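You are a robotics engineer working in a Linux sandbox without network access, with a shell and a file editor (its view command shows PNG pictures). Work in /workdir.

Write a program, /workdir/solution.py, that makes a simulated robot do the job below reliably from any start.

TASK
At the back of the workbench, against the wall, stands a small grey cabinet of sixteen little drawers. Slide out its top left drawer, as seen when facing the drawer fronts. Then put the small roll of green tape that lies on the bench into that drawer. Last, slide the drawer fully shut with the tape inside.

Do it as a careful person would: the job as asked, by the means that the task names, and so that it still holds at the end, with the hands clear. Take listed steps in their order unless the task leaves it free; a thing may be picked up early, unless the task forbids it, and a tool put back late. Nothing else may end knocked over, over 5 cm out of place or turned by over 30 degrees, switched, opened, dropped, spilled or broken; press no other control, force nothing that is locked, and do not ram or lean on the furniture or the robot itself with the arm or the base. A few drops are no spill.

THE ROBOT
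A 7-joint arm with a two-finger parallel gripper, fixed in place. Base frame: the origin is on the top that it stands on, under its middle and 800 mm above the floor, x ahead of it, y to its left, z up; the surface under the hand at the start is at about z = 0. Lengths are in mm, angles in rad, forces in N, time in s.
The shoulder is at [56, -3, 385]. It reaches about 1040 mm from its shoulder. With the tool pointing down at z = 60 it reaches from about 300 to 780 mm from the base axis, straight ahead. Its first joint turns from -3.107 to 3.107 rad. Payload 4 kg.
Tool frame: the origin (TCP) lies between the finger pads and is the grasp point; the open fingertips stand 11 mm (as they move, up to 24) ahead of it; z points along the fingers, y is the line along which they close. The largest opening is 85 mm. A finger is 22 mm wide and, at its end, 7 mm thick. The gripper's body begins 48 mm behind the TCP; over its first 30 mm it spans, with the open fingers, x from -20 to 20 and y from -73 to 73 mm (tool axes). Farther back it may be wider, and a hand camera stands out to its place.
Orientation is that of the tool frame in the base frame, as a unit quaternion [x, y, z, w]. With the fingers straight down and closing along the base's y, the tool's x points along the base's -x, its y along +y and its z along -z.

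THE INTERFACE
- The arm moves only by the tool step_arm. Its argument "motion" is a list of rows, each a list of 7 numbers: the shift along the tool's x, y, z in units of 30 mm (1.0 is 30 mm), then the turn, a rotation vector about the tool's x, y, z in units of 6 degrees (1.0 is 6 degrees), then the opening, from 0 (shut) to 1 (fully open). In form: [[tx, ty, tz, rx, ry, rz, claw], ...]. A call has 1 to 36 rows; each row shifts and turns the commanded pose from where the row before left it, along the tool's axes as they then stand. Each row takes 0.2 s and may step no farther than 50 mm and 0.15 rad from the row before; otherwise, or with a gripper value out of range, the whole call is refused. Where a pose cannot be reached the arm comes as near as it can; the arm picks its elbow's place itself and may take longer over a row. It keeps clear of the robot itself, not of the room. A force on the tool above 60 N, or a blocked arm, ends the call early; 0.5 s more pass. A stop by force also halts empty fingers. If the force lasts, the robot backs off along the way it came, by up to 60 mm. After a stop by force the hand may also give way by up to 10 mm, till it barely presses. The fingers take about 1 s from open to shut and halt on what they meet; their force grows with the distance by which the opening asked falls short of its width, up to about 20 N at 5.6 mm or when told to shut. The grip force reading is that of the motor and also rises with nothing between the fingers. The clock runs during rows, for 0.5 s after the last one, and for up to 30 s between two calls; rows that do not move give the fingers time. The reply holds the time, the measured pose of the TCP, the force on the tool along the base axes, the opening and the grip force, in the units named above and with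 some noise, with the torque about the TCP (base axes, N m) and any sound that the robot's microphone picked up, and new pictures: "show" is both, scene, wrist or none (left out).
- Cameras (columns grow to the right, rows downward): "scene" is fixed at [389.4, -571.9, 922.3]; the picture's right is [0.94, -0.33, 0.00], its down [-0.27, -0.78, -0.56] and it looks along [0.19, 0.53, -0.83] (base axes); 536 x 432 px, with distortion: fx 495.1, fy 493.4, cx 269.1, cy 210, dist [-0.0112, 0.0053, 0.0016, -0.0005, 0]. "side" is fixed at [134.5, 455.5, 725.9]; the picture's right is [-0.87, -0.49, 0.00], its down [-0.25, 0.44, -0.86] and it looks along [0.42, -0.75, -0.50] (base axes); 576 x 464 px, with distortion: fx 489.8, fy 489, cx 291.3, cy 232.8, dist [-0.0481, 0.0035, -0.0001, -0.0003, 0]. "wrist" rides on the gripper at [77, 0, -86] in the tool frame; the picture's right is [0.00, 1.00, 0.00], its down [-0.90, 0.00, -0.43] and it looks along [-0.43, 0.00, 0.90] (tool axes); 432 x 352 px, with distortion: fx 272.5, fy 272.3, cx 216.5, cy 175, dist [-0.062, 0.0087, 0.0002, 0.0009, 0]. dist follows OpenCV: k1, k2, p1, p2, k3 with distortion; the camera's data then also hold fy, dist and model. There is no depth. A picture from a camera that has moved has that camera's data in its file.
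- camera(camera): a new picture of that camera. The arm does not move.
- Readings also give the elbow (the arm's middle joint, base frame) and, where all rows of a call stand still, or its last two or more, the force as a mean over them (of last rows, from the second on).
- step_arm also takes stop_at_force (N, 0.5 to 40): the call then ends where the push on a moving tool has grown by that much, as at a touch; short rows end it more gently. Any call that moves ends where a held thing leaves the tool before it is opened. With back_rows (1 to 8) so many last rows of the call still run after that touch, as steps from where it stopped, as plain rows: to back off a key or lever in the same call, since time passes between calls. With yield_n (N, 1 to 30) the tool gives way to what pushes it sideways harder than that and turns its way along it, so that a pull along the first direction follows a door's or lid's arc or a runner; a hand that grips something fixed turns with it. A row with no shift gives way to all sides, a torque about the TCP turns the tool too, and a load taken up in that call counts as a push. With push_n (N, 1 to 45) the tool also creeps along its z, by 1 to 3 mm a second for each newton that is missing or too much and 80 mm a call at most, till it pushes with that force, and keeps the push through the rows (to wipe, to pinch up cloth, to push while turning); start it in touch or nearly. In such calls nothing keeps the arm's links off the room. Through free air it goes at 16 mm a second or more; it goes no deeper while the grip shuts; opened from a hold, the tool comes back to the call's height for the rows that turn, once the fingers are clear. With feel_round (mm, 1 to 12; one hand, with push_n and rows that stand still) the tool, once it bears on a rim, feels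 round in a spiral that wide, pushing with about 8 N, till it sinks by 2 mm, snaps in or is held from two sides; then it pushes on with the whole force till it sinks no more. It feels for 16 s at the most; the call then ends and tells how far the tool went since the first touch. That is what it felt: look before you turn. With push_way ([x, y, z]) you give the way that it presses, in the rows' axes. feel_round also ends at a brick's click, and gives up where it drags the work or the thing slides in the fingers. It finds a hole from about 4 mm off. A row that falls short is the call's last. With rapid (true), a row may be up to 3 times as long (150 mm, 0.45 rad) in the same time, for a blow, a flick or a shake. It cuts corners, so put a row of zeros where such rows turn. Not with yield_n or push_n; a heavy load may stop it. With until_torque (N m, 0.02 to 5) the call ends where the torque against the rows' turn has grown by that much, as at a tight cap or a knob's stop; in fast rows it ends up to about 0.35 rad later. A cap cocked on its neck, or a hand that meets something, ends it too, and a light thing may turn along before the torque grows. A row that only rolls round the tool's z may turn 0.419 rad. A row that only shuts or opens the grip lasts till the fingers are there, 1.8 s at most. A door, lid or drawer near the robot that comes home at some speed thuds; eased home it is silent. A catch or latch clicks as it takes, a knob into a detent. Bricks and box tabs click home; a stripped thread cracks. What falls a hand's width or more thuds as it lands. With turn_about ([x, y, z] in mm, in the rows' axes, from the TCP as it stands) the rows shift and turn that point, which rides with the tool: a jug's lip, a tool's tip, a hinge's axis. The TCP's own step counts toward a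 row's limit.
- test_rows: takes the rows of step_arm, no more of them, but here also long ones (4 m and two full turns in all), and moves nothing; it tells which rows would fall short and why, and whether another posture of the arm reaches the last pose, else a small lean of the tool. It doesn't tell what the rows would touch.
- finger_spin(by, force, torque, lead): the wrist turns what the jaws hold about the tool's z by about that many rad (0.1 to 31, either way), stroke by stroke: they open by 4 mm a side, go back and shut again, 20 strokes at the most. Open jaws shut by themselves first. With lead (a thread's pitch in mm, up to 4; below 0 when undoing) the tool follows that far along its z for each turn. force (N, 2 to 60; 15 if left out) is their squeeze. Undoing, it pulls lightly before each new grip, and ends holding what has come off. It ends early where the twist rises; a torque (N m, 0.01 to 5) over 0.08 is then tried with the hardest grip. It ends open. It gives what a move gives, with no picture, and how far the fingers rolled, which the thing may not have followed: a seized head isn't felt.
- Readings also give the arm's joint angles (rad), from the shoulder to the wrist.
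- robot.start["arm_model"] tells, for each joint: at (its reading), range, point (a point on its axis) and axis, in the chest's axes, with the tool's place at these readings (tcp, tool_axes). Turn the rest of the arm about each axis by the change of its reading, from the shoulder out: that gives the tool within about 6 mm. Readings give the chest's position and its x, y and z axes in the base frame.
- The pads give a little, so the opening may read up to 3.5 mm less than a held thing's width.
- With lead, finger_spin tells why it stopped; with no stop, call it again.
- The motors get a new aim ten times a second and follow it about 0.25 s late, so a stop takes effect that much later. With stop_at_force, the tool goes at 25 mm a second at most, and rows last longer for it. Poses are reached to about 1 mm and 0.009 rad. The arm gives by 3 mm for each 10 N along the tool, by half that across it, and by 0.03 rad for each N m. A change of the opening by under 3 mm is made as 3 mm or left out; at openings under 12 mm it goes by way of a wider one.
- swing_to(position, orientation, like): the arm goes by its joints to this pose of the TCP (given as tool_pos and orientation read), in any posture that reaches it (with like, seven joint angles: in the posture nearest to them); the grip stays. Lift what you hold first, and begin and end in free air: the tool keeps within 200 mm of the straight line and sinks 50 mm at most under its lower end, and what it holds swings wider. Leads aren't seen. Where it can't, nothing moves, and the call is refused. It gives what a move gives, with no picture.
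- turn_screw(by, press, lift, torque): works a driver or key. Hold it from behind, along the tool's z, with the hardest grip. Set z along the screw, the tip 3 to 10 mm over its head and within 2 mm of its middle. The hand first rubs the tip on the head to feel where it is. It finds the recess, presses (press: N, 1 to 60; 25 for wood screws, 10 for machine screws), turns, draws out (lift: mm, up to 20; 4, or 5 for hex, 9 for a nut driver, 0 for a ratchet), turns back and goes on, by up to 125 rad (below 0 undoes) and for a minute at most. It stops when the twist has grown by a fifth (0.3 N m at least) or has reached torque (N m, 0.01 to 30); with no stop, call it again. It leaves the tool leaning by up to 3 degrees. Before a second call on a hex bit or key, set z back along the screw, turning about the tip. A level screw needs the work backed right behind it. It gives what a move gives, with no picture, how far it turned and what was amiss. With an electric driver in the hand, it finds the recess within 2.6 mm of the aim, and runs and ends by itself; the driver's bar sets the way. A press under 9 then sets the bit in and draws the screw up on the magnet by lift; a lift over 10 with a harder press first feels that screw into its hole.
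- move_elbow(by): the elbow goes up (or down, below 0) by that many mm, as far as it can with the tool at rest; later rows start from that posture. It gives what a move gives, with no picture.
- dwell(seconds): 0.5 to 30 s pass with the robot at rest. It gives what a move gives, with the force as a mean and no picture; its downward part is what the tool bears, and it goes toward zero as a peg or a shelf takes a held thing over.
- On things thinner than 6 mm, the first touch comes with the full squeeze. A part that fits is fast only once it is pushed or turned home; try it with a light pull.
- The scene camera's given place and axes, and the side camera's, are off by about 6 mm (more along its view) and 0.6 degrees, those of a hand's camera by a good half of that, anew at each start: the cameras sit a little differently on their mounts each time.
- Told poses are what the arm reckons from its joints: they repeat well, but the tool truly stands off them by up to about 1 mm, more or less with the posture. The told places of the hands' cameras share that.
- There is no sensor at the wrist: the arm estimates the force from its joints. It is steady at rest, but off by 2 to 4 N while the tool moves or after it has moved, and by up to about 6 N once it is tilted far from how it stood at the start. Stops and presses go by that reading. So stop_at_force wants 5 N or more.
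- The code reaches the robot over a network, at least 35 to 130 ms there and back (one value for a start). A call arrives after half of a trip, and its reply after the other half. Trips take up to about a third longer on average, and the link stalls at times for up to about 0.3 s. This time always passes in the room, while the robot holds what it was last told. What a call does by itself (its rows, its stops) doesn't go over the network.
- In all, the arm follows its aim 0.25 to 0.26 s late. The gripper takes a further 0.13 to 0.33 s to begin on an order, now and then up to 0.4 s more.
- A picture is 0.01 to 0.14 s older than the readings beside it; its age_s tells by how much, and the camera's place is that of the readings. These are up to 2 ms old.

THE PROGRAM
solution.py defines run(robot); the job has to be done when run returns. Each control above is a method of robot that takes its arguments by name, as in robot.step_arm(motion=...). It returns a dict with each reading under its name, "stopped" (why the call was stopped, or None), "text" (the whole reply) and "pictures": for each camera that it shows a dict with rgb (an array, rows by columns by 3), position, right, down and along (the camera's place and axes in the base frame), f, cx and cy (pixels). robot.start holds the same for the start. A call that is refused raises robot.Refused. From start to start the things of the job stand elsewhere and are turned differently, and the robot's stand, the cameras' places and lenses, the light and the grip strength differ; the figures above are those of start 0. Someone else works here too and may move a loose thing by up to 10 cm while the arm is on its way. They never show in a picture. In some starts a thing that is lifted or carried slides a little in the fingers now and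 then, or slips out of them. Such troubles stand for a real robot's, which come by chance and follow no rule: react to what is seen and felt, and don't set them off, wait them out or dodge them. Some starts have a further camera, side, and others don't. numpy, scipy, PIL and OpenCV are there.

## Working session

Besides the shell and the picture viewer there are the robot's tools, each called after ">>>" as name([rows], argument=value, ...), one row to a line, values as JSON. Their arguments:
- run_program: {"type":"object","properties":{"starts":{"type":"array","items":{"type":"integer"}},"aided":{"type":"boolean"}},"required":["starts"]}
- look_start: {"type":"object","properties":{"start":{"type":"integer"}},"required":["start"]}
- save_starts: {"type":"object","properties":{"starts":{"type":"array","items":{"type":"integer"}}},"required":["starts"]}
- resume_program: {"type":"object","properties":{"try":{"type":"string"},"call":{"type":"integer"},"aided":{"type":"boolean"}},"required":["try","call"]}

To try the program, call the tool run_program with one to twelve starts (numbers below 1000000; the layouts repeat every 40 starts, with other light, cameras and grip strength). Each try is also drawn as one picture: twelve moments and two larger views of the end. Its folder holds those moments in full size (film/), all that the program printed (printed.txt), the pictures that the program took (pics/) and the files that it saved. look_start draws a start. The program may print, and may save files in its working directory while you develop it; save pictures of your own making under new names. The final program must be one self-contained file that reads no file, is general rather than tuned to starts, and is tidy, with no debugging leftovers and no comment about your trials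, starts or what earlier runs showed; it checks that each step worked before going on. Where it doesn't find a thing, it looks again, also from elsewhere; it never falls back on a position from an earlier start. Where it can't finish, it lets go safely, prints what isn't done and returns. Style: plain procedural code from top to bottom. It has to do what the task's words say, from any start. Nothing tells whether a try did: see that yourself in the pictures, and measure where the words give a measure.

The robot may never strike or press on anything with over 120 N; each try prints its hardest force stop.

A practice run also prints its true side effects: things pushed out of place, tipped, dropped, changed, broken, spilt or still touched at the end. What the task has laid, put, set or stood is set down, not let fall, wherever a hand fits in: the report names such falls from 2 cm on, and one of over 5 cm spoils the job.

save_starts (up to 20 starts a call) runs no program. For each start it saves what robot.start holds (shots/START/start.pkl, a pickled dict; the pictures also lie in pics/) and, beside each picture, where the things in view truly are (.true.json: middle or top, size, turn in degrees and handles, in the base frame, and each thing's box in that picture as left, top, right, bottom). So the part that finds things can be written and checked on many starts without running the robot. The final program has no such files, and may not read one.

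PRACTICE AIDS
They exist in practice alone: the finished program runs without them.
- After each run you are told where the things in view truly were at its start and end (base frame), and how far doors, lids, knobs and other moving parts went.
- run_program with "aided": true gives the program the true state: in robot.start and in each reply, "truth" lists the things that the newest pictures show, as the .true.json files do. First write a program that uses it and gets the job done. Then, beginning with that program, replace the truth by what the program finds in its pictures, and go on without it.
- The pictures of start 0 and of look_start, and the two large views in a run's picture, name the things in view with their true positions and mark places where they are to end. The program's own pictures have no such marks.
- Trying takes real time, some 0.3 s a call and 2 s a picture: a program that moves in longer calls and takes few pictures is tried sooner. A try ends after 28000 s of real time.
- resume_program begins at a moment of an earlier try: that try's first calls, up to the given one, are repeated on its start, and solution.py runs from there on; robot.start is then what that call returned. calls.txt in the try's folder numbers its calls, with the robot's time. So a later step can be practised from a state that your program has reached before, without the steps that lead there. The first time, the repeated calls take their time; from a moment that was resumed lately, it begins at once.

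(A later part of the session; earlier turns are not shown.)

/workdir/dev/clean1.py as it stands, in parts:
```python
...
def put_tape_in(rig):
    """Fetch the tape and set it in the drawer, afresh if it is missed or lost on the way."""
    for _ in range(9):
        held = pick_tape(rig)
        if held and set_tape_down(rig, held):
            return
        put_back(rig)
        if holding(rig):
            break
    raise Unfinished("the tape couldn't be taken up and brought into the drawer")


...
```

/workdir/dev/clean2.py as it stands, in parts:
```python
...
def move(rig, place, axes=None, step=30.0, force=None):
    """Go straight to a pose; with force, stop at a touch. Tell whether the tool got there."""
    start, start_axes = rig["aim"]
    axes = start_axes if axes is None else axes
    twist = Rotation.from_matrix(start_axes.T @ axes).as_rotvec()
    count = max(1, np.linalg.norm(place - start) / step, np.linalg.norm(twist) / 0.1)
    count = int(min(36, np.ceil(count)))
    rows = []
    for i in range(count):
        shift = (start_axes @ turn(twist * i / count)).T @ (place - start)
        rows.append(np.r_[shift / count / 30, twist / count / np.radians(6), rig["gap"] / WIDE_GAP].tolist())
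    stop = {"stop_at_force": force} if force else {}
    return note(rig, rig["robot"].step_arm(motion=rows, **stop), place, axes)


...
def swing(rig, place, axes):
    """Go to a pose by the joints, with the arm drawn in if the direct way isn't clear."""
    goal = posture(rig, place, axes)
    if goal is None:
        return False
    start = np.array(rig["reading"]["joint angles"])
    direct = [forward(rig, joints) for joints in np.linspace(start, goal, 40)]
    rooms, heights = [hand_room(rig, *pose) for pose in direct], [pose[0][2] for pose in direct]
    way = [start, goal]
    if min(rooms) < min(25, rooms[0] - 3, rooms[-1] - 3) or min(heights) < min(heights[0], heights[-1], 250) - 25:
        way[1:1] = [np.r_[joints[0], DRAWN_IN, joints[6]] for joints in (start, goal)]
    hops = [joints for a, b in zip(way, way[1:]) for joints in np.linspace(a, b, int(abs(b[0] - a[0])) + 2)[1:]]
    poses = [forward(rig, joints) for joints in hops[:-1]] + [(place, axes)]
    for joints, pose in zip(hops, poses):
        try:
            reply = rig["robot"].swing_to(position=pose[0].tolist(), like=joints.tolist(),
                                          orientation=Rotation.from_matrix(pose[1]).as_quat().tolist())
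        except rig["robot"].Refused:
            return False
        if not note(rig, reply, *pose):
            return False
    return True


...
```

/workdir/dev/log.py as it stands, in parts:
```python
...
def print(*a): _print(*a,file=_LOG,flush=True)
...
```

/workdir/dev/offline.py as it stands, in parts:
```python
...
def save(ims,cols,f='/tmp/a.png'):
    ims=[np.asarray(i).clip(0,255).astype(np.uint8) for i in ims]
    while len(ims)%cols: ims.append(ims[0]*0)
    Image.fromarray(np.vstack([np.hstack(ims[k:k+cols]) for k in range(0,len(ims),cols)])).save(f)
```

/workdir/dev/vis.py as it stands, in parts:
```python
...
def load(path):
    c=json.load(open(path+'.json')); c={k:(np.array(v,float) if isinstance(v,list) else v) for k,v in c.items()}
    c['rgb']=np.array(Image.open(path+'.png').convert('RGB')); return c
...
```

View /tmp/a.png

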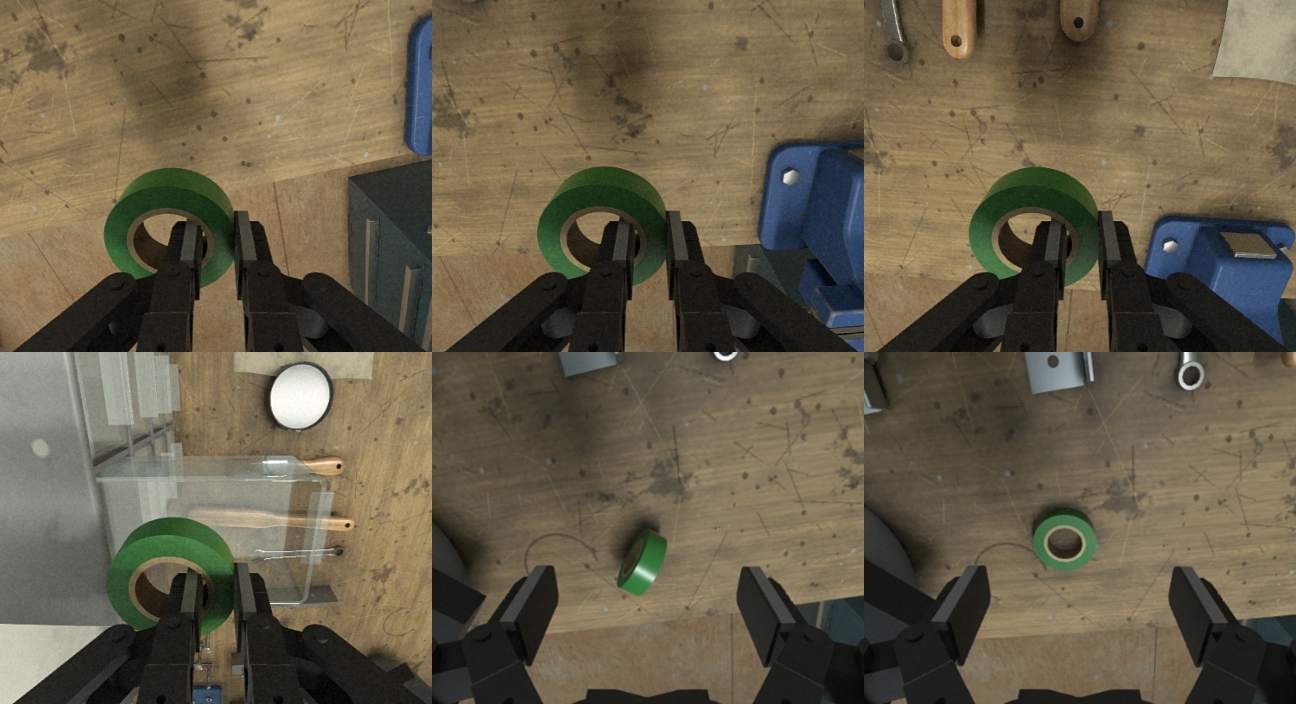

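```bash
cd /workdir && sed -i 's/    for _ in range(9):/    for _ in range(15):/' src/50_job.py && cat src/*.py | grep -v '# DEV$' > solution.py && diff dev/clean1.py solution.py; python -W ignore /tmp/lint.py; cp solution.py dev/clean2.py; sed -n '/^def find_tape/,$p' solution.py | head -150
```

```text
971c971
<     for _ in range(9):
---
>     for _ in range(15):
unused top ['run']
long [] 1025
['        print("The hand couldn\'t be drawn back:", refusal)', '        print("Done: the tape lies in the top left drawer, and the drawer is shut.")', '        print(f"Not done: {\', \'.join(to_do)} ({trouble}).")']
def find_tape(rig):
    """Centre and axis of the tape on the bench: first by the cameras as they stand, then by looking round."""
    set_gap(rig, WIDE_GAP)
    toward = bearing(rig, rig["cabinet"]["origin"])
    lookouts = [None]
    for angle in toward + np.radians([0, -55, 55, -110, 110, -165, 165]):
        lookouts.append((rig["foot"] + 290 * heading(angle) + 420 * UP, axes_from(-UP, heading(angle + 2))))
    lookouts.append(overview_pose(rig, rig["cabinet"]))
    for lookout in lookouts:
        if lookout and (hand_room(rig, *lookout) < 25 or not swing(rig, *lookout)):
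            continue
        for name in rig["cameras"]:
            for place in tape_sightings(rig, take_picture(rig, name))[:2]:
                poses = first_reachable(rig, looking_down_poses(rig, place))
                tape = poses and swing(rig, *poses[0]) and resting_tape(hand_picture(rig), 0.0)
                if tape:
                    return tape
    raise Unfinished("the tape wasn't found")


def hover_over_tape(rig, tape):
    """Bring the fingers over the tape and follow it if it has moved; give the place to grip it, or None."""
    rig["gap"] = WALL_GAP
    for _ in range(5):
        poses = tape and picking_poses(rig, *tape)
        if not poses:
            break
        grip, hover, lifted = poses
        if hover[1][:, 0] @ rig["aim"][1][:, 0] < 0.9 and not (rise(rig) and swing(rig, *lifted)):
            break
        if not (move(rig, *hover, step=25) or move(rig, *hover, step=5, force=10)):
            break
        aimed, tape = tape, resting_tape(hand_picture(rig), 0.0)
        if tape and np.linalg.norm(tape[0] - aimed[0]) < 5 and tape[1] @ aimed[1] > 0.99:
            rig["picked_at"] = poses
            return grip[0] + tape[0] - aimed[0] + hover[0] - tool_pose(rig)[0]
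    return None


def nudge_tape(rig, tape):
    """Tip a standing roll over, or draw a lying one out of a tight place."""
    poses = nudging_poses(rig, *tape)
    closer = poses and swing(rig, *poses[0]) and resting_tape(hand_picture(rig), 0.0)
    if not closer or np.linalg.norm(closer[0] - tape[0]) > 15:
        return
    poses = [(place + closer[0] - tape[0], axes) for place, axes in poses]
    set_gap(rig, 0)
    shifted = all(move(rig, *pose, step=5, force=10) for pose in poses[1:4])
    for pose in poses[4:] if shifted else poses[:1]:
        move(rig, *pose, step=15)


def pick_tape(rig):
    """Take the tape by its wall, one finger in its core; give its pose in the hand, or None."""
    tape = find_tape(rig)
    if picking_poses(rig, *tape) is None:
        nudge_tape(rig, tape)
        return None
    place = hover_over_tape(rig, tape)
    if place is None:
        rise(rig)
        return None
    grip, hover, lifted = rig["picked_at"]
    move(rig, place + 0.65 * (hover[0] - grip[0]))
    move(rig, place, step=4, force=8)
    if not (np.linalg.norm(tool_pose(rig)[0] - place) < 5 and 10 < set_gap(rig, 0) < 24):
        rig["missed_at"].append(place)
        set_gap(rig, WALL_GAP)
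    move(rig, *lifted, step=20)
    return held_tape(rig)


def put_back(rig):
    """If the fingers still hold what they picked up, set it down where it lay."""
    if not (rig["picked_at"] and holding(rig)):
        return
    grip, hover, lifted = rig["picked_at"]
    if swing(rig, *lifted):
        move(rig, *hover, step=20)
        move(rig, *grip, step=3, force=8)
        set_gap(rig, WALL_GAP)
        move(rig, *lifted, step=20)


def tape_in_drawer(rig):
    """Whether the hand camera, from over the open drawer, shows the tape down inside it."""
    cabinet, above = rig["cabinet"], rig["aim"][0]
    set_gap(rig, WIDE_GAP)
    for back in (0, 25, 60):
        move(rig, above + back * (UP - cabinet["inward"]))
        tape = resting_tape(hand_picture(rig), DRAWER_FLOOR)
        if tape:
            x, y, _ = to_cabinet(cabinet, tape[0])
            if abs(x) < DRAWER_HALF_WIDTH and y > -DRAWER_TRAVEL and tape_rims(*tape, 24)[:, 2].max() < CASE_TOP:
                return True
    return False


def set_tape_down(rig, held):
    """Carry the tape over the drawer and set it on the drawer's floor; tell whether it lies there."""
    cabinet = rig["cabinet"]
    poses = setting_poses(rig, cabinet, *held)
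    if poses is None:
        return False
    high, low = poses
    before = high[0] - 150 * cabinet["inward"]
    if not (swing(rig, before, high[1]) and holding(rig)):
        return False
    if not (move(rig, *high, step=25) or move(rig, *high, step=5, force=10)):
        move(rig, before)
        return False
    for force in (7, 9, 11):
        seen, held = held, held_tape(rig)
        if held is None:
            break
        if np.linalg.norm(held[0] - seen[0]) > 1.5 or held[1] @ seen[1] < 0.998:
            high, low = setting_poses(rig, cabinet, *held) or poses
            move(rig, *high)
        if move(rig, low[0] + 8 * UP, low[1], step=5, force=force):
            move(rig, low[0] - 6 * UP, low[1], step=2, force=force)
        if tool_pose(rig)[0][2] < low[0][2] + 10:
            set_gap(rig, RELEASE_GAP)
        move(rig, *high, step=10)
    inside = not holding(rig) and tape_in_drawer(rig)
    move(rig, before, high[1])
    return inside


def put_tape_in(rig):
    """Fetch the tape and set it in the drawer, afresh if it is missed or lost on the way."""
    for _ in range(15):
        held = pick_tape(rig)
        if held and set_tape_down(rig, held):
            return
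        put_back(rig)
        if holding(rig):
            break
    raise Unfinished("the tape couldn't be taken up and brought into the drawer")


def push_drawer_shut(rig, axes):
    """Push on the drawer's front till it is felt where it was when shut, and draw the hand back."""
    cabinet = rig["cabinet"]
    face_drawer(rig, axes)
    set_gap(rig, TAB_GAP)
    move(rig, tab_place(cabinet, axes, 12), axes, step=5, force=25)
    for force in (12, 24, 40):
        move(rig, tab_place(cabinet, axes, -6 - force / 3), axes, step=1.5, force=force)
        rig["drawer_out"] = max(0.0, tips_out(rig, axes))
        if rig["drawer_out"] < 1.0:
```

>>> run_program(starts=[30,31,32,33,34,35,36,37,38,39])

```text
start 30: the program ran to its end; ended at 112 s after 49 calls; force stops 0; side effects: none; picture: runs/019_start30/film.png
truly, at the start (base frame, mm): top left small parts cabinet drawer middle [78.0, 805.0, 248.0], slid to 0.0 (shut 0.0, open 125.0); insulating tape middle [252.0, 220.0, 10.0], turned -68.0 degrees; top left small parts cabinet drawer inside top [77.0, 806.0, 231.0], turned 45.0 degrees; M8 nut middle [-100.0, 351.0, 57.0], turned 139.0 degrees; M8 nut middle [-141.0, 445.0, 59.0], turned 140.0 degrees; M8 nut middle [-93.0, 467.0, 59.0], turned 131.0 degrees; M8 nut middle [-214.0, 507.0, 59.0], turned 140.0 degrees; M8 nut middle [-97.0, 309.0, 26.0], turned 139.0 degrees; M8 nut middle [8.0, 257.0, 57.0], turned 139.0 degrees; short strap of the bolted bracket middle [-43.0, 298.0, 26.0], turned 139.0 degrees; long strap of the bolted bracket middle [-53.0, 296.0, 32.0], turned 139.0 degrees; bolted bracket middle [-52.0, 300.0, 32.0], turned 139.0 degrees; bare long strap middle [-225.0, 437.0, 32.0], turned 135.0 degrees
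truly, at the end (base frame, mm): top left small parts cabinet drawer middle [78.0, 805.0, 248.0], slid to -0.0 (shut 0.0, open 125.0); insulating tape middle [68.0, 814.0, 240.0], turned -162.0 degrees; top left small parts cabinet drawer inside top [77.0, 806.0, 231.0], turned 45.0 degrees; paint brush middle [240.0, 622.0, 8.0], turned 137.0 degrees; wire brush middle [170.0, 580.0, 20.0], turned 132.0 degrees; tin of touch-up primer middle [318.0, 686.0, 14.0], turned 135.0 degrees; second left small parts cabinet drawer middle [78.0, 805.0, 175.0], slid to 0.0 (shut 0.0, open 125.0); top second small parts cabinet drawer middle [147.0, 874.0, 248.0], slid to 0.0 (shut 0.0, open 125.0); second second small parts cabinet drawer middle [147.0, 874.0, 175.0], slid to 0.0 (shut 0.0, open 125.0); 13 mm spanner middle [155.0, 481.0, 4.0], turned 139.0 degrees; third left small parts cabinet drawer middle [78.0, 805.0, 102.0], slid to 0.0 (shut 0.0, open 125.0); third second small parts cabinet drawer middle [147.0, 874.0, 102.0], slid to 0.0 (shut 0.0, open 125.0); top third small parts cabinet drawer middle [215.0, 942.0, 248.0], slid to 0.0 (shut 0.0, open 125.0); second third small parts cabinet drawer middle [215.0, 942.0, 175.0], slid to 0.0 (shut 0.0, open 125.0); cotton rag middle [427.0, 783.0, 1.0], its own corners [[586.0, 793.0, 1.0], [450.0, 938.0, 1.0], [277.0, 774.0, 1.0], [411.0, 631.0, 2.0]], 100% lying open; bottom left small parts cabinet drawer middle [78.0, 805.0, 29.0], slid to 0.0 (shut 0.0, open 125.0)
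truly, parts that move: top left small parts cabinet drawer slides from 0 (shut) to 125 (open) mm: 0 at the start, 0 to 124.8 on the way, -0 at the end; top second small parts cabinet drawer slides from 0 (shut) to 125 (open) mm: 0 at the start, 0 to 0 on the way, 0 at the end; second left small parts cabinet drawer slides from 0 (shut) to 125 (open) mm: 0 at the start, 0 to 0 on the way, 0 at the end; second second small parts cabinet drawer slides from 0 (shut) to 125 (open) mm: 0 at the start, 0 to 0 on the way, 0 at the end; top third small parts cabinet drawer slides from 0 (shut) to 125 (open) mm: 0 at the start, 0 to 0 on the way, 0 at the end; second third small parts cabinet drawer slides from 0 (shut) to 125 (open) mm: 0 at the start, 0 to 0 on the way, 0 at the end; third left small parts cabinet drawer slides from 0 (shut) to 125 (open) mm: 0 at the start, 0 to 0 on the way, 0 at the end; third second small parts cabinet drawer slides from 0 (shut) to 125 (open) mm: 0 at the start, 0 to 0 on the way, 0 at the end
Done: the tape lies in the top left drawer, and the drawer is shut.

start 31: the program ran to its end; ended at 106 s after 49 calls; force stops 0; side effects: none; picture: runs/019_start31/film.png
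truly, at the start (base frame, mm): top left small parts cabinet drawer middle [514.0, -475.0, 248.0], slid to 0.0 (shut 0.0, open 125.0); insulating tape middle [-4.0, -292.0, 10.0], turned -23.0 degrees
truly, at the end (base frame, mm): top left small parts cabinet drawer middle [514.0, -475.0, 248.0], slid to -0.0 (shut 0.0, open 125.0); insulating tape middle [528.0, -474.0, 240.0], turned -101.0 degrees; top left small parts cabinet drawer inside top [515.0, -475.0, 231.0], turned -90.0 degrees; paint brush middle [270.0, -460.0, 8.0], turned 2.0 degrees; wire brush middle [290.0, -380.0, 20.0], turned -3.0 degrees; tin of touch-up primer middle [260.0, -560.0, 14.0], turned 0.0 degrees; second left small parts cabinet drawer middle [514.0, -475.0, 175.0], slid to 0.0 (shut 0.0, open 125.0); top second small parts cabinet drawer middle [514.0, -572.0, 248.0], slid to 0.0 (shut 0.0, open 125.0); second second small parts cabinet drawer middle [514.0, -572.0, 175.0], slid to 0.0 (shut 0.0, open 125.0); 13 mm spanner middle [230.0, -300.0, 4.0], turned 4.0 degrees; third left small parts cabinet drawer middle [514.0, -475.0, 102.0], slid to 0.0 (shut 0.0, open 125.0); third second small parts cabinet drawer middle [514.0, -572.0, 102.0], slid to 0.0 (shut 0.0, open 125.0); top third small parts cabinet drawer middle [514.0, -669.0, 248.0], slid to 0.0 (shut 0.0, open 125.0); second third small parts cabinet drawer middle [514.0, -669.0, 175.0], slid to 0.0 (shut 0.0, open 125.0); cotton rag middle [252.0, -706.0, 1.0], its own corners [[146.0, -825.0, 1.0], [345.0, -831.0, 1.0], [352.0, -593.0, 1.0], [155.0, -587.0, 2.0]], 100% lying open; bottom left small parts cabinet drawer middle [514.0, -475.0, 29.0], slid to 0.0 (shut 0.0, open 125.0)
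truly, parts that move: top left small parts cabinet drawer slides from 0 (shut) to 125 (open) mm: 0 at the start, 0 to 124.8 on the way, -0 at the end; top second small parts cabinet drawer slides from 0 (shut) to 125 (open) mm: 0 at the start, 0 to 0 on the way, 0 at the end; second left small parts cabinet drawer slides from 0 (shut) to 125 (open) mm: 0 at the start, 0 to 0 on the way, 0 at the end; second second small parts cabinet drawer slides from 0 (shut) to 125 (open) mm: 0 at the start, 0 to 0 on the way, 0 at the end; top third small parts cabinet drawer slides from 0 (shut) to 125 (open) mm: 0 at the start, 0 to 0 on the way, 0 at the end; second third small parts cabinet drawer slides from 0 (shut) to 125 (open) mm: 0 at the start, 0 to 0 on the way, 0 at the end; third left small parts cabinet drawer slides from 0 (shut) to 125 (open) mm: 0 at the start, 0 to 0 on the way, 0 at the end; third second small parts cabinet drawer slides from 0 (shut) to 125 (open) mm: 0 at the start, 0 to 0 on the way, 0 at the end
Done: the tape lies in the top left drawer, and the drawer is shut.

start 32: the program ran to its end; ended at 1223 s after 731 calls; force stops 0; side effects: none; picture: runs/019_start32/film.png
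truly, at the start (base frame, mm): top left small parts cabinet drawer middle [8.0, 734.0, 248.0], slid to 0.0 (shut 0.0, open 125.0); insulating tape middle [132.0, 223.0, 10.0], turned -116.0 degrees; top left small parts cabinet drawer inside top [6.0, 735.0, 231.0], turned 45.0 degrees
truly, at the end (base frame, mm): top left small parts cabinet drawer middle [96.0, 646.0, 248.0], slid to 124.7 (shut 0.0, open 125.0); insulating tape middle [132.0, 223.0, 10.0], turned -116.0 degrees; top left small parts cabinet drawer inside top [95.0, 647.0, 231.0], turned 45.0 degrees; scuffed angle middle [-3.0, 349.0, 25.0], turned 138.0 degrees; 13 mm spanner middle [85.0, 410.0, 4.0], turned 139.0 degrees; short strap of the bolted bracket middle [-114.0, 228.0, 26.0], turned 139.0 degrees; bolted bracket middle [-122.0, 230.0, 32.0], turned 139.0 degrees; wire brush middle [99.0, 509.0, 20.0], turned 132.0 degrees; long strap of the bolted bracket middle [-123.0, 226.0, 32.0], turned 139.0 degrees; M8 nut middle [-171.0, 281.0, 57.0], turned 139.0 degrees; paint brush middle [170.0, 552.0, 8.0], turned 137.0 degrees; right bench drawer middle [97.0, 144.0, -114.0], slid to 0.0 (shut 0.0, open 330.0); M8 nut middle [-212.0, 374.0, 59.0], turned 140.0 degrees; tin of touch-up primer middle [247.0, 615.0, 14.0], turned 135.0 degrees; bare short strap middle [-164.0, 490.0, 32.0], turned 138.0 degrees; two-nut long strap middle [-211.0, 451.0, 32.0], turned 131.0 degrees
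truly, parts that move: top left small parts cabinet drawer slides from 0 (shut) to 125 (open) mm: 0 at the start, 0 to 124.8 on the way, 124.7 at the end; top second small parts cabinet drawer slides from 0 (shut) to 125 (open) mm: 0 at the start, 0 to 0 on the way, 0 at the end; second left small parts cabinet drawer slides from 0 (shut) to 125 (open) mm: 0 at the start, 0 to 0 on the way, 0 at the end; second second small parts cabinet drawer slides from 0 (shut) to 125 (open) mm: 0 at the start, 0 to 0 on the way, 0 at the end; top third small parts cabinet drawer slides from 0 (shut) to 125 (open) mm: 0 at the start, 0 to 0 on the way, 0 at the end; second third small parts cabinet drawer slides from 0 (shut) to 125 (open) mm: 0 at the start, 0 to 0 on the way, 0 at the end; third left small parts cabinet drawer slides from 0 (shut) to 125 (open) mm: 0 at the start, 0 to 0 on the way, 0 at the end; third second small parts cabinet drawer slides from 0 (shut) to 125 (open) mm: 0 at the start, 0 to 0 on the way, 0 at the end
Not done: put the tape into it, slide it shut (the tape couldn't be taken up and brought into the drawer).

start 33: the program ran to its end; ended at 110 s after 50 calls; force stops 0; side effects: none; picture: runs/019_start33/film.png
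truly, at the start (base frame, mm): top left small parts cabinet drawer middle [805.0, -78.0, 248.0], slid to 0.0 (shut 0.0, open 125.0); insulating tape middle [221.0, -207.0, 10.0], turned 153.0 degrees; top left small parts cabinet drawer inside top [806.0, -77.0, 231.0], turned -45.0 degrees
truly, at the end (base frame, mm): top left small parts cabinet drawer middle [805.0, -78.0, 248.0], slid to -0.0 (shut 0.0, open 125.0); insulating tape middle [815.0, -67.0, 240.0], turned 64.0 degrees; top left small parts cabinet drawer inside top [806.0, -77.0, 231.0], turned -45.0 degrees; paint brush middle [622.0, -241.0, 8.0], turned 47.0 degrees; wire brush middle [580.0, -170.0, 20.0], turned 42.0 degrees; tin of touch-up primer middle [686.0, -318.0, 14.0], turned 45.0 degrees; second left small parts cabinet drawer middle [805.0, -78.0, 175.0], slid to 0.0 (shut 0.0, open 125.0); top second small parts cabinet drawer middle [874.0, -147.0, 248.0], slid to 0.0 (shut 0.0, open 125.0); second second small parts cabinet drawer middle [874.0, -147.0, 175.0], slid to 0.0 (shut 0.0, open 125.0); 13 mm spanner middle [481.0, -155.0, 4.0], turned 49.0 degrees; third left small parts cabinet drawer middle [805.0, -78.0, 102.0], slid to 0.0 (shut 0.0, open 125.0); third second small parts cabinet drawer middle [874.0, -147.0, 102.0], slid to 0.0 (shut 0.0, open 125.0); top third small parts cabinet drawer middle [942.0, -216.0, 248.0], slid to 0.0 (shut 0.0, open 125.0); second third small parts cabinet drawer middle [942.0, -216.0, 175.0], slid to 0.0 (shut 0.0, open 125.0); cotton rag middle [783.0, -427.0, 1.0], its own corners [[793.0, -586.0, 1.0], [938.0, -450.0, 1.0], [774.0, -277.0, 1.0], [630.0, -411.0, 2.0]], 100% lying open; bottom left small parts cabinet drawer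 middle [805.0, -78.0, 29.0], slid to 0.0 (shut 0.0, open 125.0)
truly, parts that move: top left small parts cabinet drawer slides from 0 (shut) to 125 (open) mm: 0 at the start, 0 to 124.8 on the way, -0 at the end; top second small parts cabinet drawer slides from 0 (shut) to 125 (open) mm: 0 at the start, 0 to 0 on the way, 0 at the end; second left small parts cabinet drawer slides from 0 (shut) to 125 (open) mm: 0 at the start, 0 to 0 on the way, 0 at the end; second second small parts cabinet drawer slides from 0 (shut) to 125 (open) mm: 0 at the start, 0 to 0 on the way, 0 at the end; top third small parts cabinet drawer slides from 0 (shut) to 125 (open) mm: 0 at the start, 0 to 0 on the way, 0 at the end; third left small parts cabinet drawer slides from 0 (shut) to 125 (open) mm: 0 at the start, 0 to 0 on the way, 0 at the end; second third small parts cabinet drawer slides from 0 (shut) to 125 (open) mm: 0 at the start, 0 to 0 on the way, 0 at the end; third second small parts cabinet drawer slides from 0 (shut) to 125 (open) mm: 0 at the start, 0 to 0 on the way, 0 at the end
Done: the tape lies in the top left drawer, and the drawer is shut.

start 34: the program ran to its end; ended at 116 s after 47 calls; force stops 0; side effects: none; picture: runs/019_start34/film.png
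truly, at the start (base frame, mm): top left small parts cabinet drawer middle [574.0, 514.0, 248.0], slid to 0.0 (shut 0.0, open 125.0); insulating tape middle [407.0, -87.0, 10.0], turned -144.0 degrees
truly, at the end (base frame, mm): top left small parts cabinet drawer middle [574.0, 514.0, 248.0], slid to -0.0 (shut 0.0, open 125.0); insulating tape middle [573.0, 525.0, 240.0], turned 137.0 degrees; top left small parts cabinet drawer inside top [574.0, 516.0, 231.0], turned 0.0 degrees; paint brush middle [560.0, 270.0, 8.0], turned 92.0 degrees; wire brush middle [480.0, 290.0, 20.0], turned 87.0 degrees; tin of touch-up primer middle [660.0, 260.0, 14.0], turned 90.0 degrees; second left small parts cabinet drawer middle [574.0, 514.0, 175.0], slid to 0.0 (shut 0.0, open 125.0); top second small parts cabinet drawer middle [671.0, 514.0, 248.0], slid to 0.0 (shut 0.0, open 125.0); second second small parts cabinet drawer middle [671.0, 514.0, 175.0], slid to 0.0 (shut 0.0, open 125.0); 13 mm spanner middle [400.0, 230.0, 4.0], turned 94.0 degrees; third left small parts cabinet drawer middle [574.0, 514.0, 102.0], slid to 0.0 (shut 0.0, open 125.0); third second small parts cabinet drawer middle [671.0, 514.0, 102.0], slid to 0.0 (shut 0.0, open 125.0); top third small parts cabinet drawer middle [768.0, 514.0, 248.0], slid to 0.0 (shut 0.0, open 125.0); second third small parts cabinet drawer middle [768.0, 514.0, 175.0], slid to 0.0 (shut 0.0, open 125.0); cotton rag middle [806.0, 252.0, 1.0], its own corners [[925.0, 147.0, 1.0], [931.0, 346.0, 1.0], [693.0, 352.0, 1.0], [687.0, 155.0, 2.0]], 100% lying open; bottom left small parts cabinet drawer middle [574.0, 514.0, 29.0], slid to 0.0 (shut 0.0, open 125.0)
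truly, parts that move: top left small parts cabinet drawer slides from 0 (shut) to 125 (open) mm: 0 at the start, 0 to 124.8 on the way, -0 at the end; top second small parts cabinet drawer slides from 0 (shut) to 125 (open) mm: 0 at the start, 0 to 0 on the way, 0 at the end; second left small parts cabinet drawer slides from 0 (shut) to 125 (open) mm: 0 at the start, 0 to 0 on the way, 0 at the end; second second small parts cabinet drawer slides from 0 (shut) to 125 (open) mm: 0 at the start, 0 to 0 on the way, 0 at the end; top third small parts cabinet drawer slides from 0 (shut) to 125 (open) mm: 0 at the start, 0 to 0 on the way, 0 at the end; second third small parts cabinet drawer slides from 0 (shut) to 125 (open) mm: 0 at the start, 0 to 0 on the way, 0 at the end; third left small parts cabinet drawer slides from 0 (shut) to 125 (open) mm: 0 at the start, 0 to 0 on the way, 0 at the end; third second small parts cabinet drawer slides from 0 (shut) to 125 (open) mm: 0 at the start, 0 to 0 on the way, 0 at the end
Done: the tape lies in the top left drawer, and the drawer is shut.

start 35: the program ran to its end; ended at 123 s after 50 calls; force stops 0; side effects: none; picture: runs/019_start35/film.png
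truly, at the start (base frame, mm): top left small parts cabinet drawer middle [149.0, 876.0, 248.0], slid to 0.0 (shut 0.0, open 125.0); insulating tape middle [255.0, 227.0, 10.0], turned 48.0 degrees; M8 nut middle [79.0, 327.0, 57.0], turned 139.0 degrees
truly, at the end (base frame, mm): top left small parts cabinet drawer middle [149.0, 876.0, 248.0], slid to -0.0 (shut 0.0, open 125.0); insulating tape middle [141.0, 883.0, 240.0], turned -48.0 degrees; top left small parts cabinet drawer inside top [148.0, 877.0, 231.0], turned 45.0 degrees; paint brush middle [311.0, 693.0, 8.0], turned 137.0 degrees; wire brush middle [240.0, 651.0, 20.0], turned 132.0 degrees; tin of touch-up primer middle [389.0, 757.0, 14.0], turned 135.0 degrees; second left small parts cabinet drawer middle [149.0, 876.0, 175.0], slid to 0.0 (shut 0.0, open 125.0); top second small parts cabinet drawer middle [218.0, 944.0, 248.0], slid to 0.0 (shut 0.0, open 125.0); second second small parts cabinet drawer middle [218.0, 944.0, 175.0], slid to 0.0 (shut 0.0, open 125.0); 13 mm spanner middle [226.0, 551.0, 4.0], turned 139.0 degrees; third left small parts cabinet drawer middle [149.0, 876.0, 102.0], slid to 0.0 (shut 0.0, open 125.0); third second small parts cabinet drawer middle [218.0, 944.0, 102.0], slid to 0.0 (shut 0.0, open 125.0); top third small parts cabinet drawer middle [286.0, 1013.0, 248.0], slid to 0.0 (shut 0.0, open 125.0); second third small parts cabinet drawer middle [286.0, 1013.0, 175.0], slid to 0.0 (shut 0.0, open 125.0); cotton rag middle [498.0, 854.0, 1.0], its own corners [[657.0, 864.0, 1.0], [520.0, 1009.0, 1.0], [348.0, 845.0, 1.0], [482.0, 701.0, 2.0]], 100% lying open; bottom left small parts cabinet drawer middle [149.0, 876.0, 29.0], slid to 0.0 (shut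 0.0, open 125.0)
truly, parts that move: top left small parts cabinet drawer slides from 0 (shut) to 125 (open) mm: 0 at the start, 0 to 124.8 on the way, -0 at the end; top second small parts cabinet drawer slides from 0 (shut) to 125 (open) mm: 0 at the start, 0 to 0 on the way, 0 at the end; second left small parts cabinet drawer slides from 0 (shut) to 125 (open) mm: 0 at the start, 0 to 0 on the way, 0 at the end; second second small parts cabinet drawer slides from 0 (shut) to 125 (open) mm: 0 at the start, 0 to 0 on the way, 0 at the end; top third small parts cabinet drawer slides from 0 (shut) to 125 (open) mm: 0 at the start, 0 to 0 on the way, 0 at the end; third left small parts cabinet drawer slides from 0 (shut) to 125 (open) mm: 0 at the start, 0 to 0 on the way, 0 at the end; second third small parts cabinet drawer slides from 0 (shut) to 125 (open) mm: 0 at the start, 0 to 0 on the way, 0 at the end; third second small parts cabinet drawer slides from 0 (shut) to 125 (open) mm: 0 at the start, 0 to 0 on the way, 0 at the end
Done: the tape lies in the top left drawer, and the drawer is shut.

start 36: the program ran to its end; ended at 122 s after 55 calls; force stops 0; side effects: none; picture: runs/019_start36/film.png
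truly, at the start (base frame, mm): top left small parts cabinet drawer middle [514.0, -725.0, 248.0], slid to 0.0 (shut 0.0, open 125.0); insulating tape middle [89.0, -319.0, 10.0], turned 85.0 degrees; top left small parts cabinet drawer inside top [515.0, -725.0, 231.0], turned -90.0 degrees; M8 nut middle [414.0, -315.0, 59.0], turned 5.0 degrees; M8 nut middle [319.0, -277.0, 57.0], turned 4.0 degrees; M8 nut middle [510.0, -307.0, 59.0], turned 5.0 degrees; bare long strap middle [468.0, -250.0, 32.0], turned 0.0 degrees; M8 nut middle [466.0, -134.0, 7.0], turned -175.0 degrees; M8 nut middle [396.0, -365.0, 59.0], turned -4.0 degrees; M8 nut middle [399.0, -122.0, 7.0], turned -64.0 degrees; M8 nut middle [443.0, -111.0, 7.0], turned 37.0 degrees; M8 nut middle [418.0, -90.0, 7.0], turned -138.0 degrees; M8 nut middle [457.0, -79.0, 7.0], turned 111.0 degrees; nut tray middle [430.0, -70.0, 7.0], turned 0.0 degrees; M8 nut middle [287.0, -250.0, 26.0], turned 4.0 degrees; two-nut short strap middle [462.0, -311.0, 32.0], turned 5.0 degrees
truly, at the end (base frame, mm): top left small parts cabinet drawer middle [514.0, -725.0, 248.0], slid to -0.0 (shut 0.0, open 125.0); insulating tape middle [528.0, -724.0, 240.0], turned -16.0 degrees; top left small parts cabinet drawer inside top [515.0, -725.0, 231.0], turned -90.0 degrees; paint brush middle [270.0, -710.0, 8.0], turned 2.0 degrees; wire brush middle [290.0, -630.0, 20.0], turned -3.0 degrees; tin of touch-up primer middle [260.0, -810.0, 14.0], turned 0.0 degrees; second left small parts cabinet drawer middle [514.0, -725.0, 175.0], slid to 0.0 (shut 0.0, open 125.0); top second small parts cabinet drawer middle [514.0, -822.0, 248.0], slid to 0.0 (shut 0.0, open 125.0); second second small parts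 cabinet drawer middle [514.0, -822.0, 175.0], slid to 0.0 (shut 0.0, open 125.0); 13 mm spanner middle [230.0, -550.0, 4.0], turned 4.0 degrees; third left small parts cabinet drawer middle [514.0, -725.0, 102.0], slid to 0.0 (shut 0.0, open 125.0); third second small parts cabinet drawer middle [514.0, -822.0, 102.0], slid to 0.0 (shut 0.0, open 125.0); top third small parts cabinet drawer middle [514.0, -919.0, 248.0], slid to 0.0 (shut 0.0, open 125.0); second third small parts cabinet drawer middle [514.0, -919.0, 175.0], slid to 0.0 (shut 0.0, open 125.0); cotton rag middle [252.0, -956.0, 1.0], its own corners [[146.0, -1075.0, 1.0], [345.0, -1081.0, 1.0], [352.0, -843.0, 1.0], [155.0, -837.0, 2.0]], 100% lying open; bottom left small parts cabinet drawer middle [514.0, -725.0, 29.0], slid to 0.0 (shut 0.0, open 125.0)
truly, parts that move: top left small parts cabinet drawer slides from 0 (shut) to 125 (open) mm: 0 at the start, 0 to 124.8 on the way, -0 at the end; top second small parts cabinet drawer slides from 0 (shut) to 125 (open) mm: 0 at the start, 0 to 0 on the way, 0 at the end; second left small parts cabinet drawer slides from 0 (shut) to 125 (open) mm: 0 at the start, 0 to 0 on the way, 0 at the end; second second small parts cabinet drawer slides from 0 (shut) to 125 (open) mm: 0 at the start, 0 to 0 on the way, 0 at the end; top third small parts cabinet drawer slides from 0 (shut) to 125 (open) mm: 0 at the start, 0 to 0 on the way, 0 at the end; third left small parts cabinet drawer slides from 0 (shut) to 125 (open) mm: 0 at the start, 0 to 0 on the way, 0 at the end; second third small parts cabinet drawer slides from 0 (shut) to 125 (open) mm: 0 at the start, 0 to 0 on the way, 0 at the end; third second small parts cabinet drawer slides from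 0 (shut) to 125 (open) mm: 0 at the start, 0 to 0 on the way, 0 at the end
Done: the tape lies in the top left drawer, and the drawer is shut.

start 37: the program ran to its end; ended at 122 s after 49 calls; force stops 0; side effects: none; picture: runs/019_start37/film.png
truly, at the start (base frame, mm): top left small parts cabinet drawer middle [724.0, 514.0, 248.0], slid to 0.0 (shut 0.0, open 125.0); insulating tape middle [354.0, -58.0, 10.0], turned 57.0 degrees
truly, at the end (base frame, mm): top left small parts cabinet drawer middle [724.0, 514.0, 248.0], slid to -0.0 (shut 0.0, open 125.0); insulating tape middle [722.0, 522.0, 240.0], turned -28.0 degrees; top left small parts cabinet drawer inside top [724.0, 516.0, 231.0], turned 0.0 degrees; paint brush middle [710.0, 270.0, 8.0], turned 92.0 degrees; wire brush middle [630.0, 290.0, 20.0], turned 87.0 degrees; tin of touch-up primer middle [810.0, 260.0, 14.0], turned 90.0 degrees; second left small parts cabinet drawer middle [724.0, 514.0, 175.0], slid to 0.0 (shut 0.0, open 125.0); top second small parts cabinet drawer middle [821.0, 514.0, 248.0], slid to 0.0 (shut 0.0, open 125.0); second second small parts cabinet drawer middle [821.0, 514.0, 175.0], slid to 0.0 (shut 0.0, open 125.0); third left small parts cabinet drawer middle [724.0, 514.0, 102.0], slid to 0.0 (shut 0.0, open 125.0); 13 mm spanner middle [550.0, 230.0, 4.0], turned 94.0 degrees; third second small parts cabinet drawer middle [821.0, 514.0, 102.0], slid to 0.0 (shut 0.0, open 125.0); top third small parts cabinet drawer middle [918.0, 514.0, 248.0], slid to 0.0 (shut 0.0, open 125.0); second third small parts cabinet drawer middle [918.0, 514.0, 175.0], slid to 0.0 (shut 0.0, open 125.0); cotton rag middle [956.0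, 252.0, 1.0], its own corners [[1075.0, 147.0, 1.0], [1081.0, 346.0, 1.0], [843.0, 352.0, 1.0], [837.0, 155.0, 2.0]], 100% lying open; bottom left small parts cabinet drawer middle [724.0, 514.0, 29.0], slid to 0.0 (shut 0.0, open 125.0)
truly, parts that move: top left small parts cabinet drawer slides from 0 (shut) to 125 (open) mm: 0 at the start, 0 to 124.8 on the way, -0 at the end; top second small parts cabinet drawer slides from 0 (shut) to 125 (open) mm: 0 at the start, 0 to 0 on the way, 0 at the end; second left small parts cabinet drawer slides from 0 (shut) to 125 (open) mm: 0 at the start, 0 to 0 on the way, 0 at the end; second second small parts cabinet drawer slides from 0 (shut) to 125 (open) mm: 0 at the start, 0 to 0 on the way, 0 at the end; top third small parts cabinet drawer slides from 0 (shut) to 125 (open) mm: 0 at the start, 0 to 0 on the way, 0 at the end; third left small parts cabinet drawer slides from 0 (shut) to 125 (open) mm: 0 at the start, 0 to 0 on the way, 0 at the end; second third small parts cabinet drawer slides from 0 (shut) to 125 (open) mm: 0 at the start, 0 to 0 on the way, 0 at the end; third second small parts cabinet drawer slides from 0 (shut) to 125 (open) mm: 0 at the start, 0 to 0 on the way, 0 at the end
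Done: the tape lies in the top left drawer, and the drawer is shut.

start 38: the program ran to its end; ended at 125 s after 55 calls; force stops 0; side effects: none; picture: runs/019_start38/film.png
truly, at the start (base frame, mm): top left small parts cabinet drawer middle [514.0, -524.0, 248.0], slid to 0.0 (shut 0.0, open 125.0); insulating tape middle [89.0, -260.0, 10.0], turned 118.0 degrees; M8 nut middle [396.0, -165.0, 59.0], turned -4.0 degrees; M8 nut middle [414.0, -115.0, 59.0], turned 5.0 degrees; M8 nut middle [540.0, -175.0, 59.0], turned -4.0 degrees; M8 nut middle [510.0, -107.0, 59.0], turned 5.0 degrees
truly, at the end (base frame, mm): top left small parts cabinet drawer middle [514.0, -524.0, 248.0], slid to -0.0 (shut 0.0, open 125.0); insulating tape middle [525.0, -523.0, 240.0], turned 30.0 degrees; top left small parts cabinet drawer inside top [516.0, -524.0, 231.0], turned -90.0 degrees; paint brush middle [270.0, -510.0, 8.0], turned 2.0 degrees; wire brush middle [290.0, -430.0, 20.0], turned -3.0 degrees; tin of touch-up primer middle [260.0, -610.0, 14.0], turned 0.0 degrees; second left small parts cabinet drawer middle [514.0, -524.0, 175.0], slid to 0.0 (shut 0.0, open 125.0); top second small parts cabinet drawer middle [514.0, -621.0, 248.0], slid to 0.0 (shut 0.0, open 125.0); second second small parts cabinet drawer middle [514.0, -621.0, 175.0], slid to 0.0 (shut 0.0, open 125.0); 13 mm spanner middle [230.0, -350.0, 4.0], turned 4.0 degrees; third left small parts cabinet drawer middle [514.0, -524.0, 102.0], slid to 0.0 (shut 0.0, open 125.0); third second small parts cabinet drawer middle [514.0, -621.0, 102.0], slid to 0.0 (shut 0.0, open 125.0); top third small parts cabinet drawer middle [514.0, -718.0, 248.0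], slid to 0.0 (shut 0.0, open 125.0); second third small parts cabinet drawer middle [514.0, -718.0, 175.0], slid to 0.0 (shut 0.0, open 125.0); cotton rag middle [252.0, -756.0, 1.0], its own corners [[146.0, -875.0, 1.0], [345.0, -881.0, 1.0], [352.0, -643.0, 1.0], [155.0, -637.0, 2.0]], 100% lying open; bottom left small parts cabinet drawer middle [514.0, -524.0, 29.0], slid to 0.0 (shut 0.0, open 125.0)
truly, parts that move: top left small parts cabinet drawer slides from 0 (shut) to 125 (open) mm: 0 at the start, 0 to 124.8 on the way, -0 at the end; top second small parts cabinet drawer slides from 0 (shut) to 125 (open) mm: 0 at the start, 0 to 0 on the way, 0 at the end; second left small parts cabinet drawer slides from 0 (shut) to 125 (open) mm: 0 at the start, 0 to 0 on the way, 0 at the end; second second small parts cabinet drawer slides from 0 (shut) to 125 (open) mm: 0 at the start, 0 to 0 on the way, 0 at the end; top third small parts cabinet drawer slides from 0 (shut) to 125 (open) mm: 0 at the start, 0 to 0 on the way, 0 at the end; third left small parts cabinet drawer slides from 0 (shut) to 125 (open) mm: 0 at the start, 0 to 0 on the way, 0 at the end; second third small parts cabinet drawer slides from 0 (shut) to 125 (open) mm: 0 at the start, 0 to 0 on the way, 0 at the end; third second small parts cabinet drawer slides from 0 (shut) to 125 (open) mm: 0 at the start, 0 to 0 on the way, 0 at the end
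Done: the tape lies in the top left drawer, and the drawer is shut.

start 39: the program ran to its end; ended at 116 s after 54 calls; force stops 0; side effects: none; picture: runs/019_start39/film.png
truly, at the start (base frame, mm): top left small parts cabinet drawer middle [514.0, -525.0, 248.0], slid to 0.0 (shut 0.0, open 125.0); insulating tape middle [-4.0, -270.0, 10.0], turned -87.0 degrees; top left small parts cabinet drawer inside top [515.0, -525.0, 231.0], turned -90.0 degrees
truly, at the end (base frame, mm): top left small parts cabinet drawer middle [514.0, -525.0, 248.0], slid to -0.0 (shut 0.0, open 125.0); insulating tape middle [528.0, -523.0, 240.0], turned -153.0 degrees; top left small parts cabinet drawer inside top [515.0, -525.0, 231.0], turned -90.0 degrees; paint brush middle [270.0, -510.0, 8.0], turned 2.0 degrees; wire brush middle [290.0, -430.0, 20.0], turned -3.0 degrees; tin of touch-up primer middle [260.0, -610.0, 14.0], turned 0.0 degrees; second left small parts cabinet drawer middle [514.0, -525.0, 175.0], slid to 0.0 (shut 0.0, open 125.0); top second small parts cabinet drawer middle [514.0, -622.0, 248.0], slid to 0.0 (shut 0.0, open 125.0); second second small parts cabinet drawer middle [514.0, -622.0, 175.0], slid to 0.0 (shut 0.0, open 125.0); third left small parts cabinet drawer middle [514.0, -525.0, 102.0], slid to 0.0 (shut 0.0, open 125.0); 13 mm spanner middle [230.0, -350.0, 4.0], turned 4.0 degrees; third second small parts cabinet drawer middle [514.0, -622.0, 102.0], slid to 0.0 (shut 0.0, open 125.0); top third small parts cabinet drawer middle [514.0, -719.0, 248.0], slid to 0.0 (shut 0.0, open 125.0); second third small parts cabinet drawer middle [514.0, -719.0, 175.0], slid to 0.0 (shut 0.0, open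 125.0); cotton rag middle [252.0, -756.0, 1.0], its own corners [[146.0, -875.0, 1.0], [345.0, -881.0, 1.0], [352.0, -643.0, 1.0], [155.0, -637.0, 2.0]], 100% lying open; bottom left small parts cabinet drawer middle [514.0, -525.0, 29.0], slid to 0.0 (shut 0.0, open 125.0)
truly, parts that move: top left small parts cabinet drawer slides from 0 (shut) to 125 (open) mm: 0 at the start, 0 to 124.8 on the way, -0 at the end; top second small parts cabinet drawer slides from 0 (shut) to 125 (open) mm: 0 at the start, 0 to 0 on the way, 0 at the end; second left small parts cabinet drawer slides from 0 (shut) to 125 (open) mm: 0 at the start, 0 to 0 on the way, 0 at the end; second second small parts cabinet drawer slides from 0 (shut) to 125 (open) mm: 0 at the start, 0 to 0 on the way, 0 at the end; top third small parts cabinet drawer slides from 0 (shut) to 125 (open) mm: 0 at the start, 0 to 0 on the way, 0 at the end; third left small parts cabinet drawer slides from 0 (shut) to 125 (open) mm: 0 at the start, 0 to 0 on the way, 0 at the end; second third small parts cabinet drawer slides from 0 (shut) to 125 (open) mm: 0 at the start, 0 to 0 on the way, 0 at the end; third second small parts cabinet drawer slides from 0 (shut) to 125 (open) mm: 0 at the start, 0 to 0 on the way, 0 at the end
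Done: the tape lies in the top left drawer, and the drawer is shut.
```

```bash
cd /workdir && head -80 runs/019_start32/calls.txt | tail -n +17 | sed 's/ s / /; s/step_arm/st/; s/swing_to/SW/; s/camera/CAM/' | tr '\n' ';'; echo; ls runs/019_start32/pics | grep png | head -34 | tr '\n' ' '
cat > /tmp/v.py <<'E'
exec(open('/workdir/dev/offline.py').read())
F=sorted(glob.glob('runs/019_start32/pics/*_wrist.png'))[4:10]
for f in F: print(f[-13:],json.load(open(f[:-3]+'json'))['position'])
save([np.array(Image.open(f).convert('RGB')) for f in F],3)
E
python /tmp/v.py
```

```text
17 42.2 st;18 44.0 st;19 44.0 CAM;20 49.2 SW;21 51.8 SW;22 51.9 CAM;23 52.1 CAM;24 54.8 SW;25 54.8 CAM;26 55.0 CAM;27 55.3 CAM;28 58.7 SW;29 58.8 CAM;30 59.0 CAM;31 62.8 SW;32 62.9 CAM;33 76.5 SW;34 76.6 CAM;35 78.5 st;36 83.5 st;37 85.4 st;38 87.4 st;39 87.4 CAM;40 87.6 CAM;41 87.8 CAM;42 102.6 SW;43 102.7 CAM;44 102.9 CAM;45 103.1 CAM;46 106.0 SW;47 106.0 CAM;48 106.2 CAM;49 106.3 CAM;50 108.3 SW;51 110.3 SW;52 110.3 CAM;53 113.5 SW;54 113.5 CAM;55 113.6 CAM;56 116.6 SW;57 119.4 SW;58 122.3 SW;59 125.8 SW;60 125.8 CAM;61 128.8 SW;62 131.7 SW;63 134.4 SW;64 137.3 SW;65 137.4 CAM;66 140.7 SW;67 140.8 CAM;68 152.3 SW;69 152.3 CAM;70 154.5 st;71 159.7 st;72 161.8 st;73 163.8 st;74 163.8 CAM;75 164.0 CAM;76 164.2 CAM;77 178.9 SW;78 178.9 CAM;79 179.1 CAM;80 179.3 CAM;
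000_scene.png 000_side.png 000_wrist.png 004_wrist.png 006_wrist.png 009_wrist.png 024_scene.png 029_wrist.png 031_side.png 035_scene.png 037_wrist.png 039_side.png 042_scene.png 044_wrist.png 046_wrist.png 049_wrist.png 055_scene.png 057_wrist.png 059_side.png 063_scene.png 065_wrist.png 067_side.png 070_scene.png 072_wrist.png 073_side.png 077_scene.png 080_wrist.png 081_side.png 089_scene.png 096_wrist.png 098_wrist.png 101_wrist.png 107_scene.png 109_wrist.png 029_wrist.png [21.8, 311.3, 526.2]
037_wrist.png [-9.9, 257.6, 506.4]
044_wrist.png [231.8, 204.5, 506.6]
046_wrist.png [46.2, 283.0, 246.6]
049_wrist.png [130.8, 213.5, 297.1]
057_wrist.png [131.8, 213.6, 296.4]
```

View /tmp/a.png

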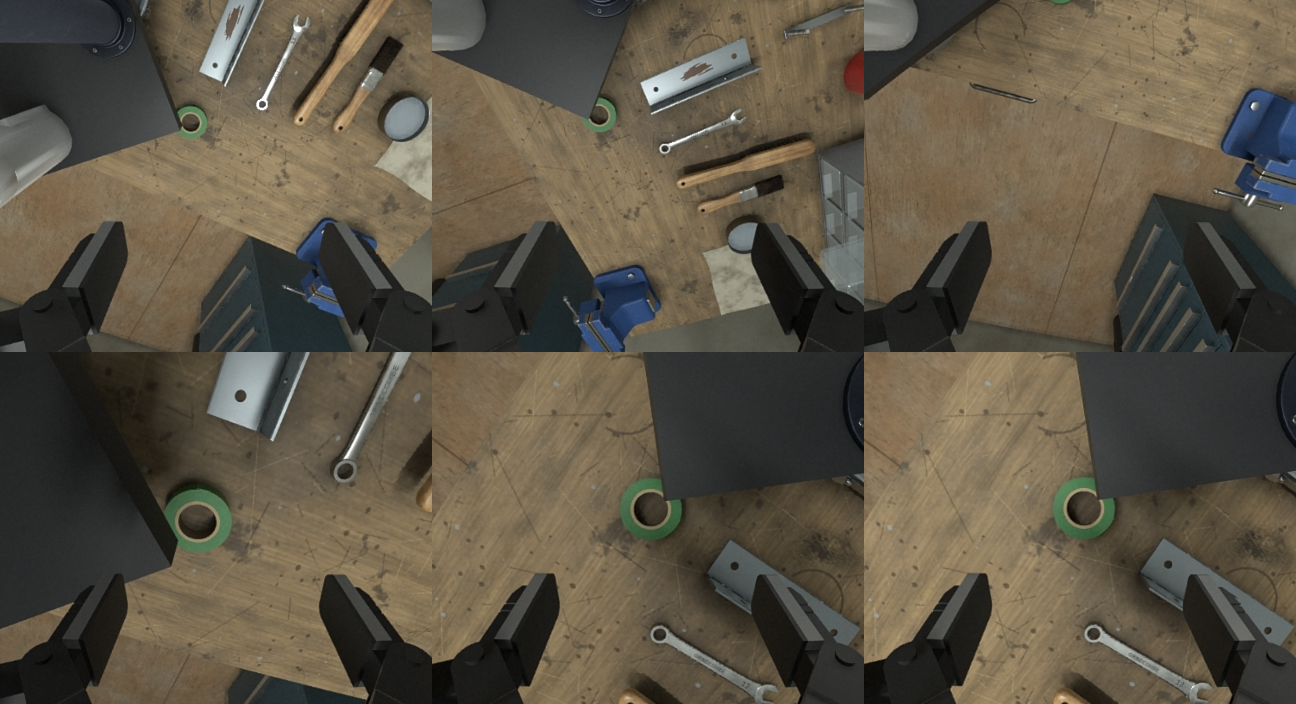

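>>> save_starts(starts=[32])

```text
shots/32: start.pkl, pics/000_scene.true.json, pics/000_wrist.true.json, pics/000_side.true.json
```

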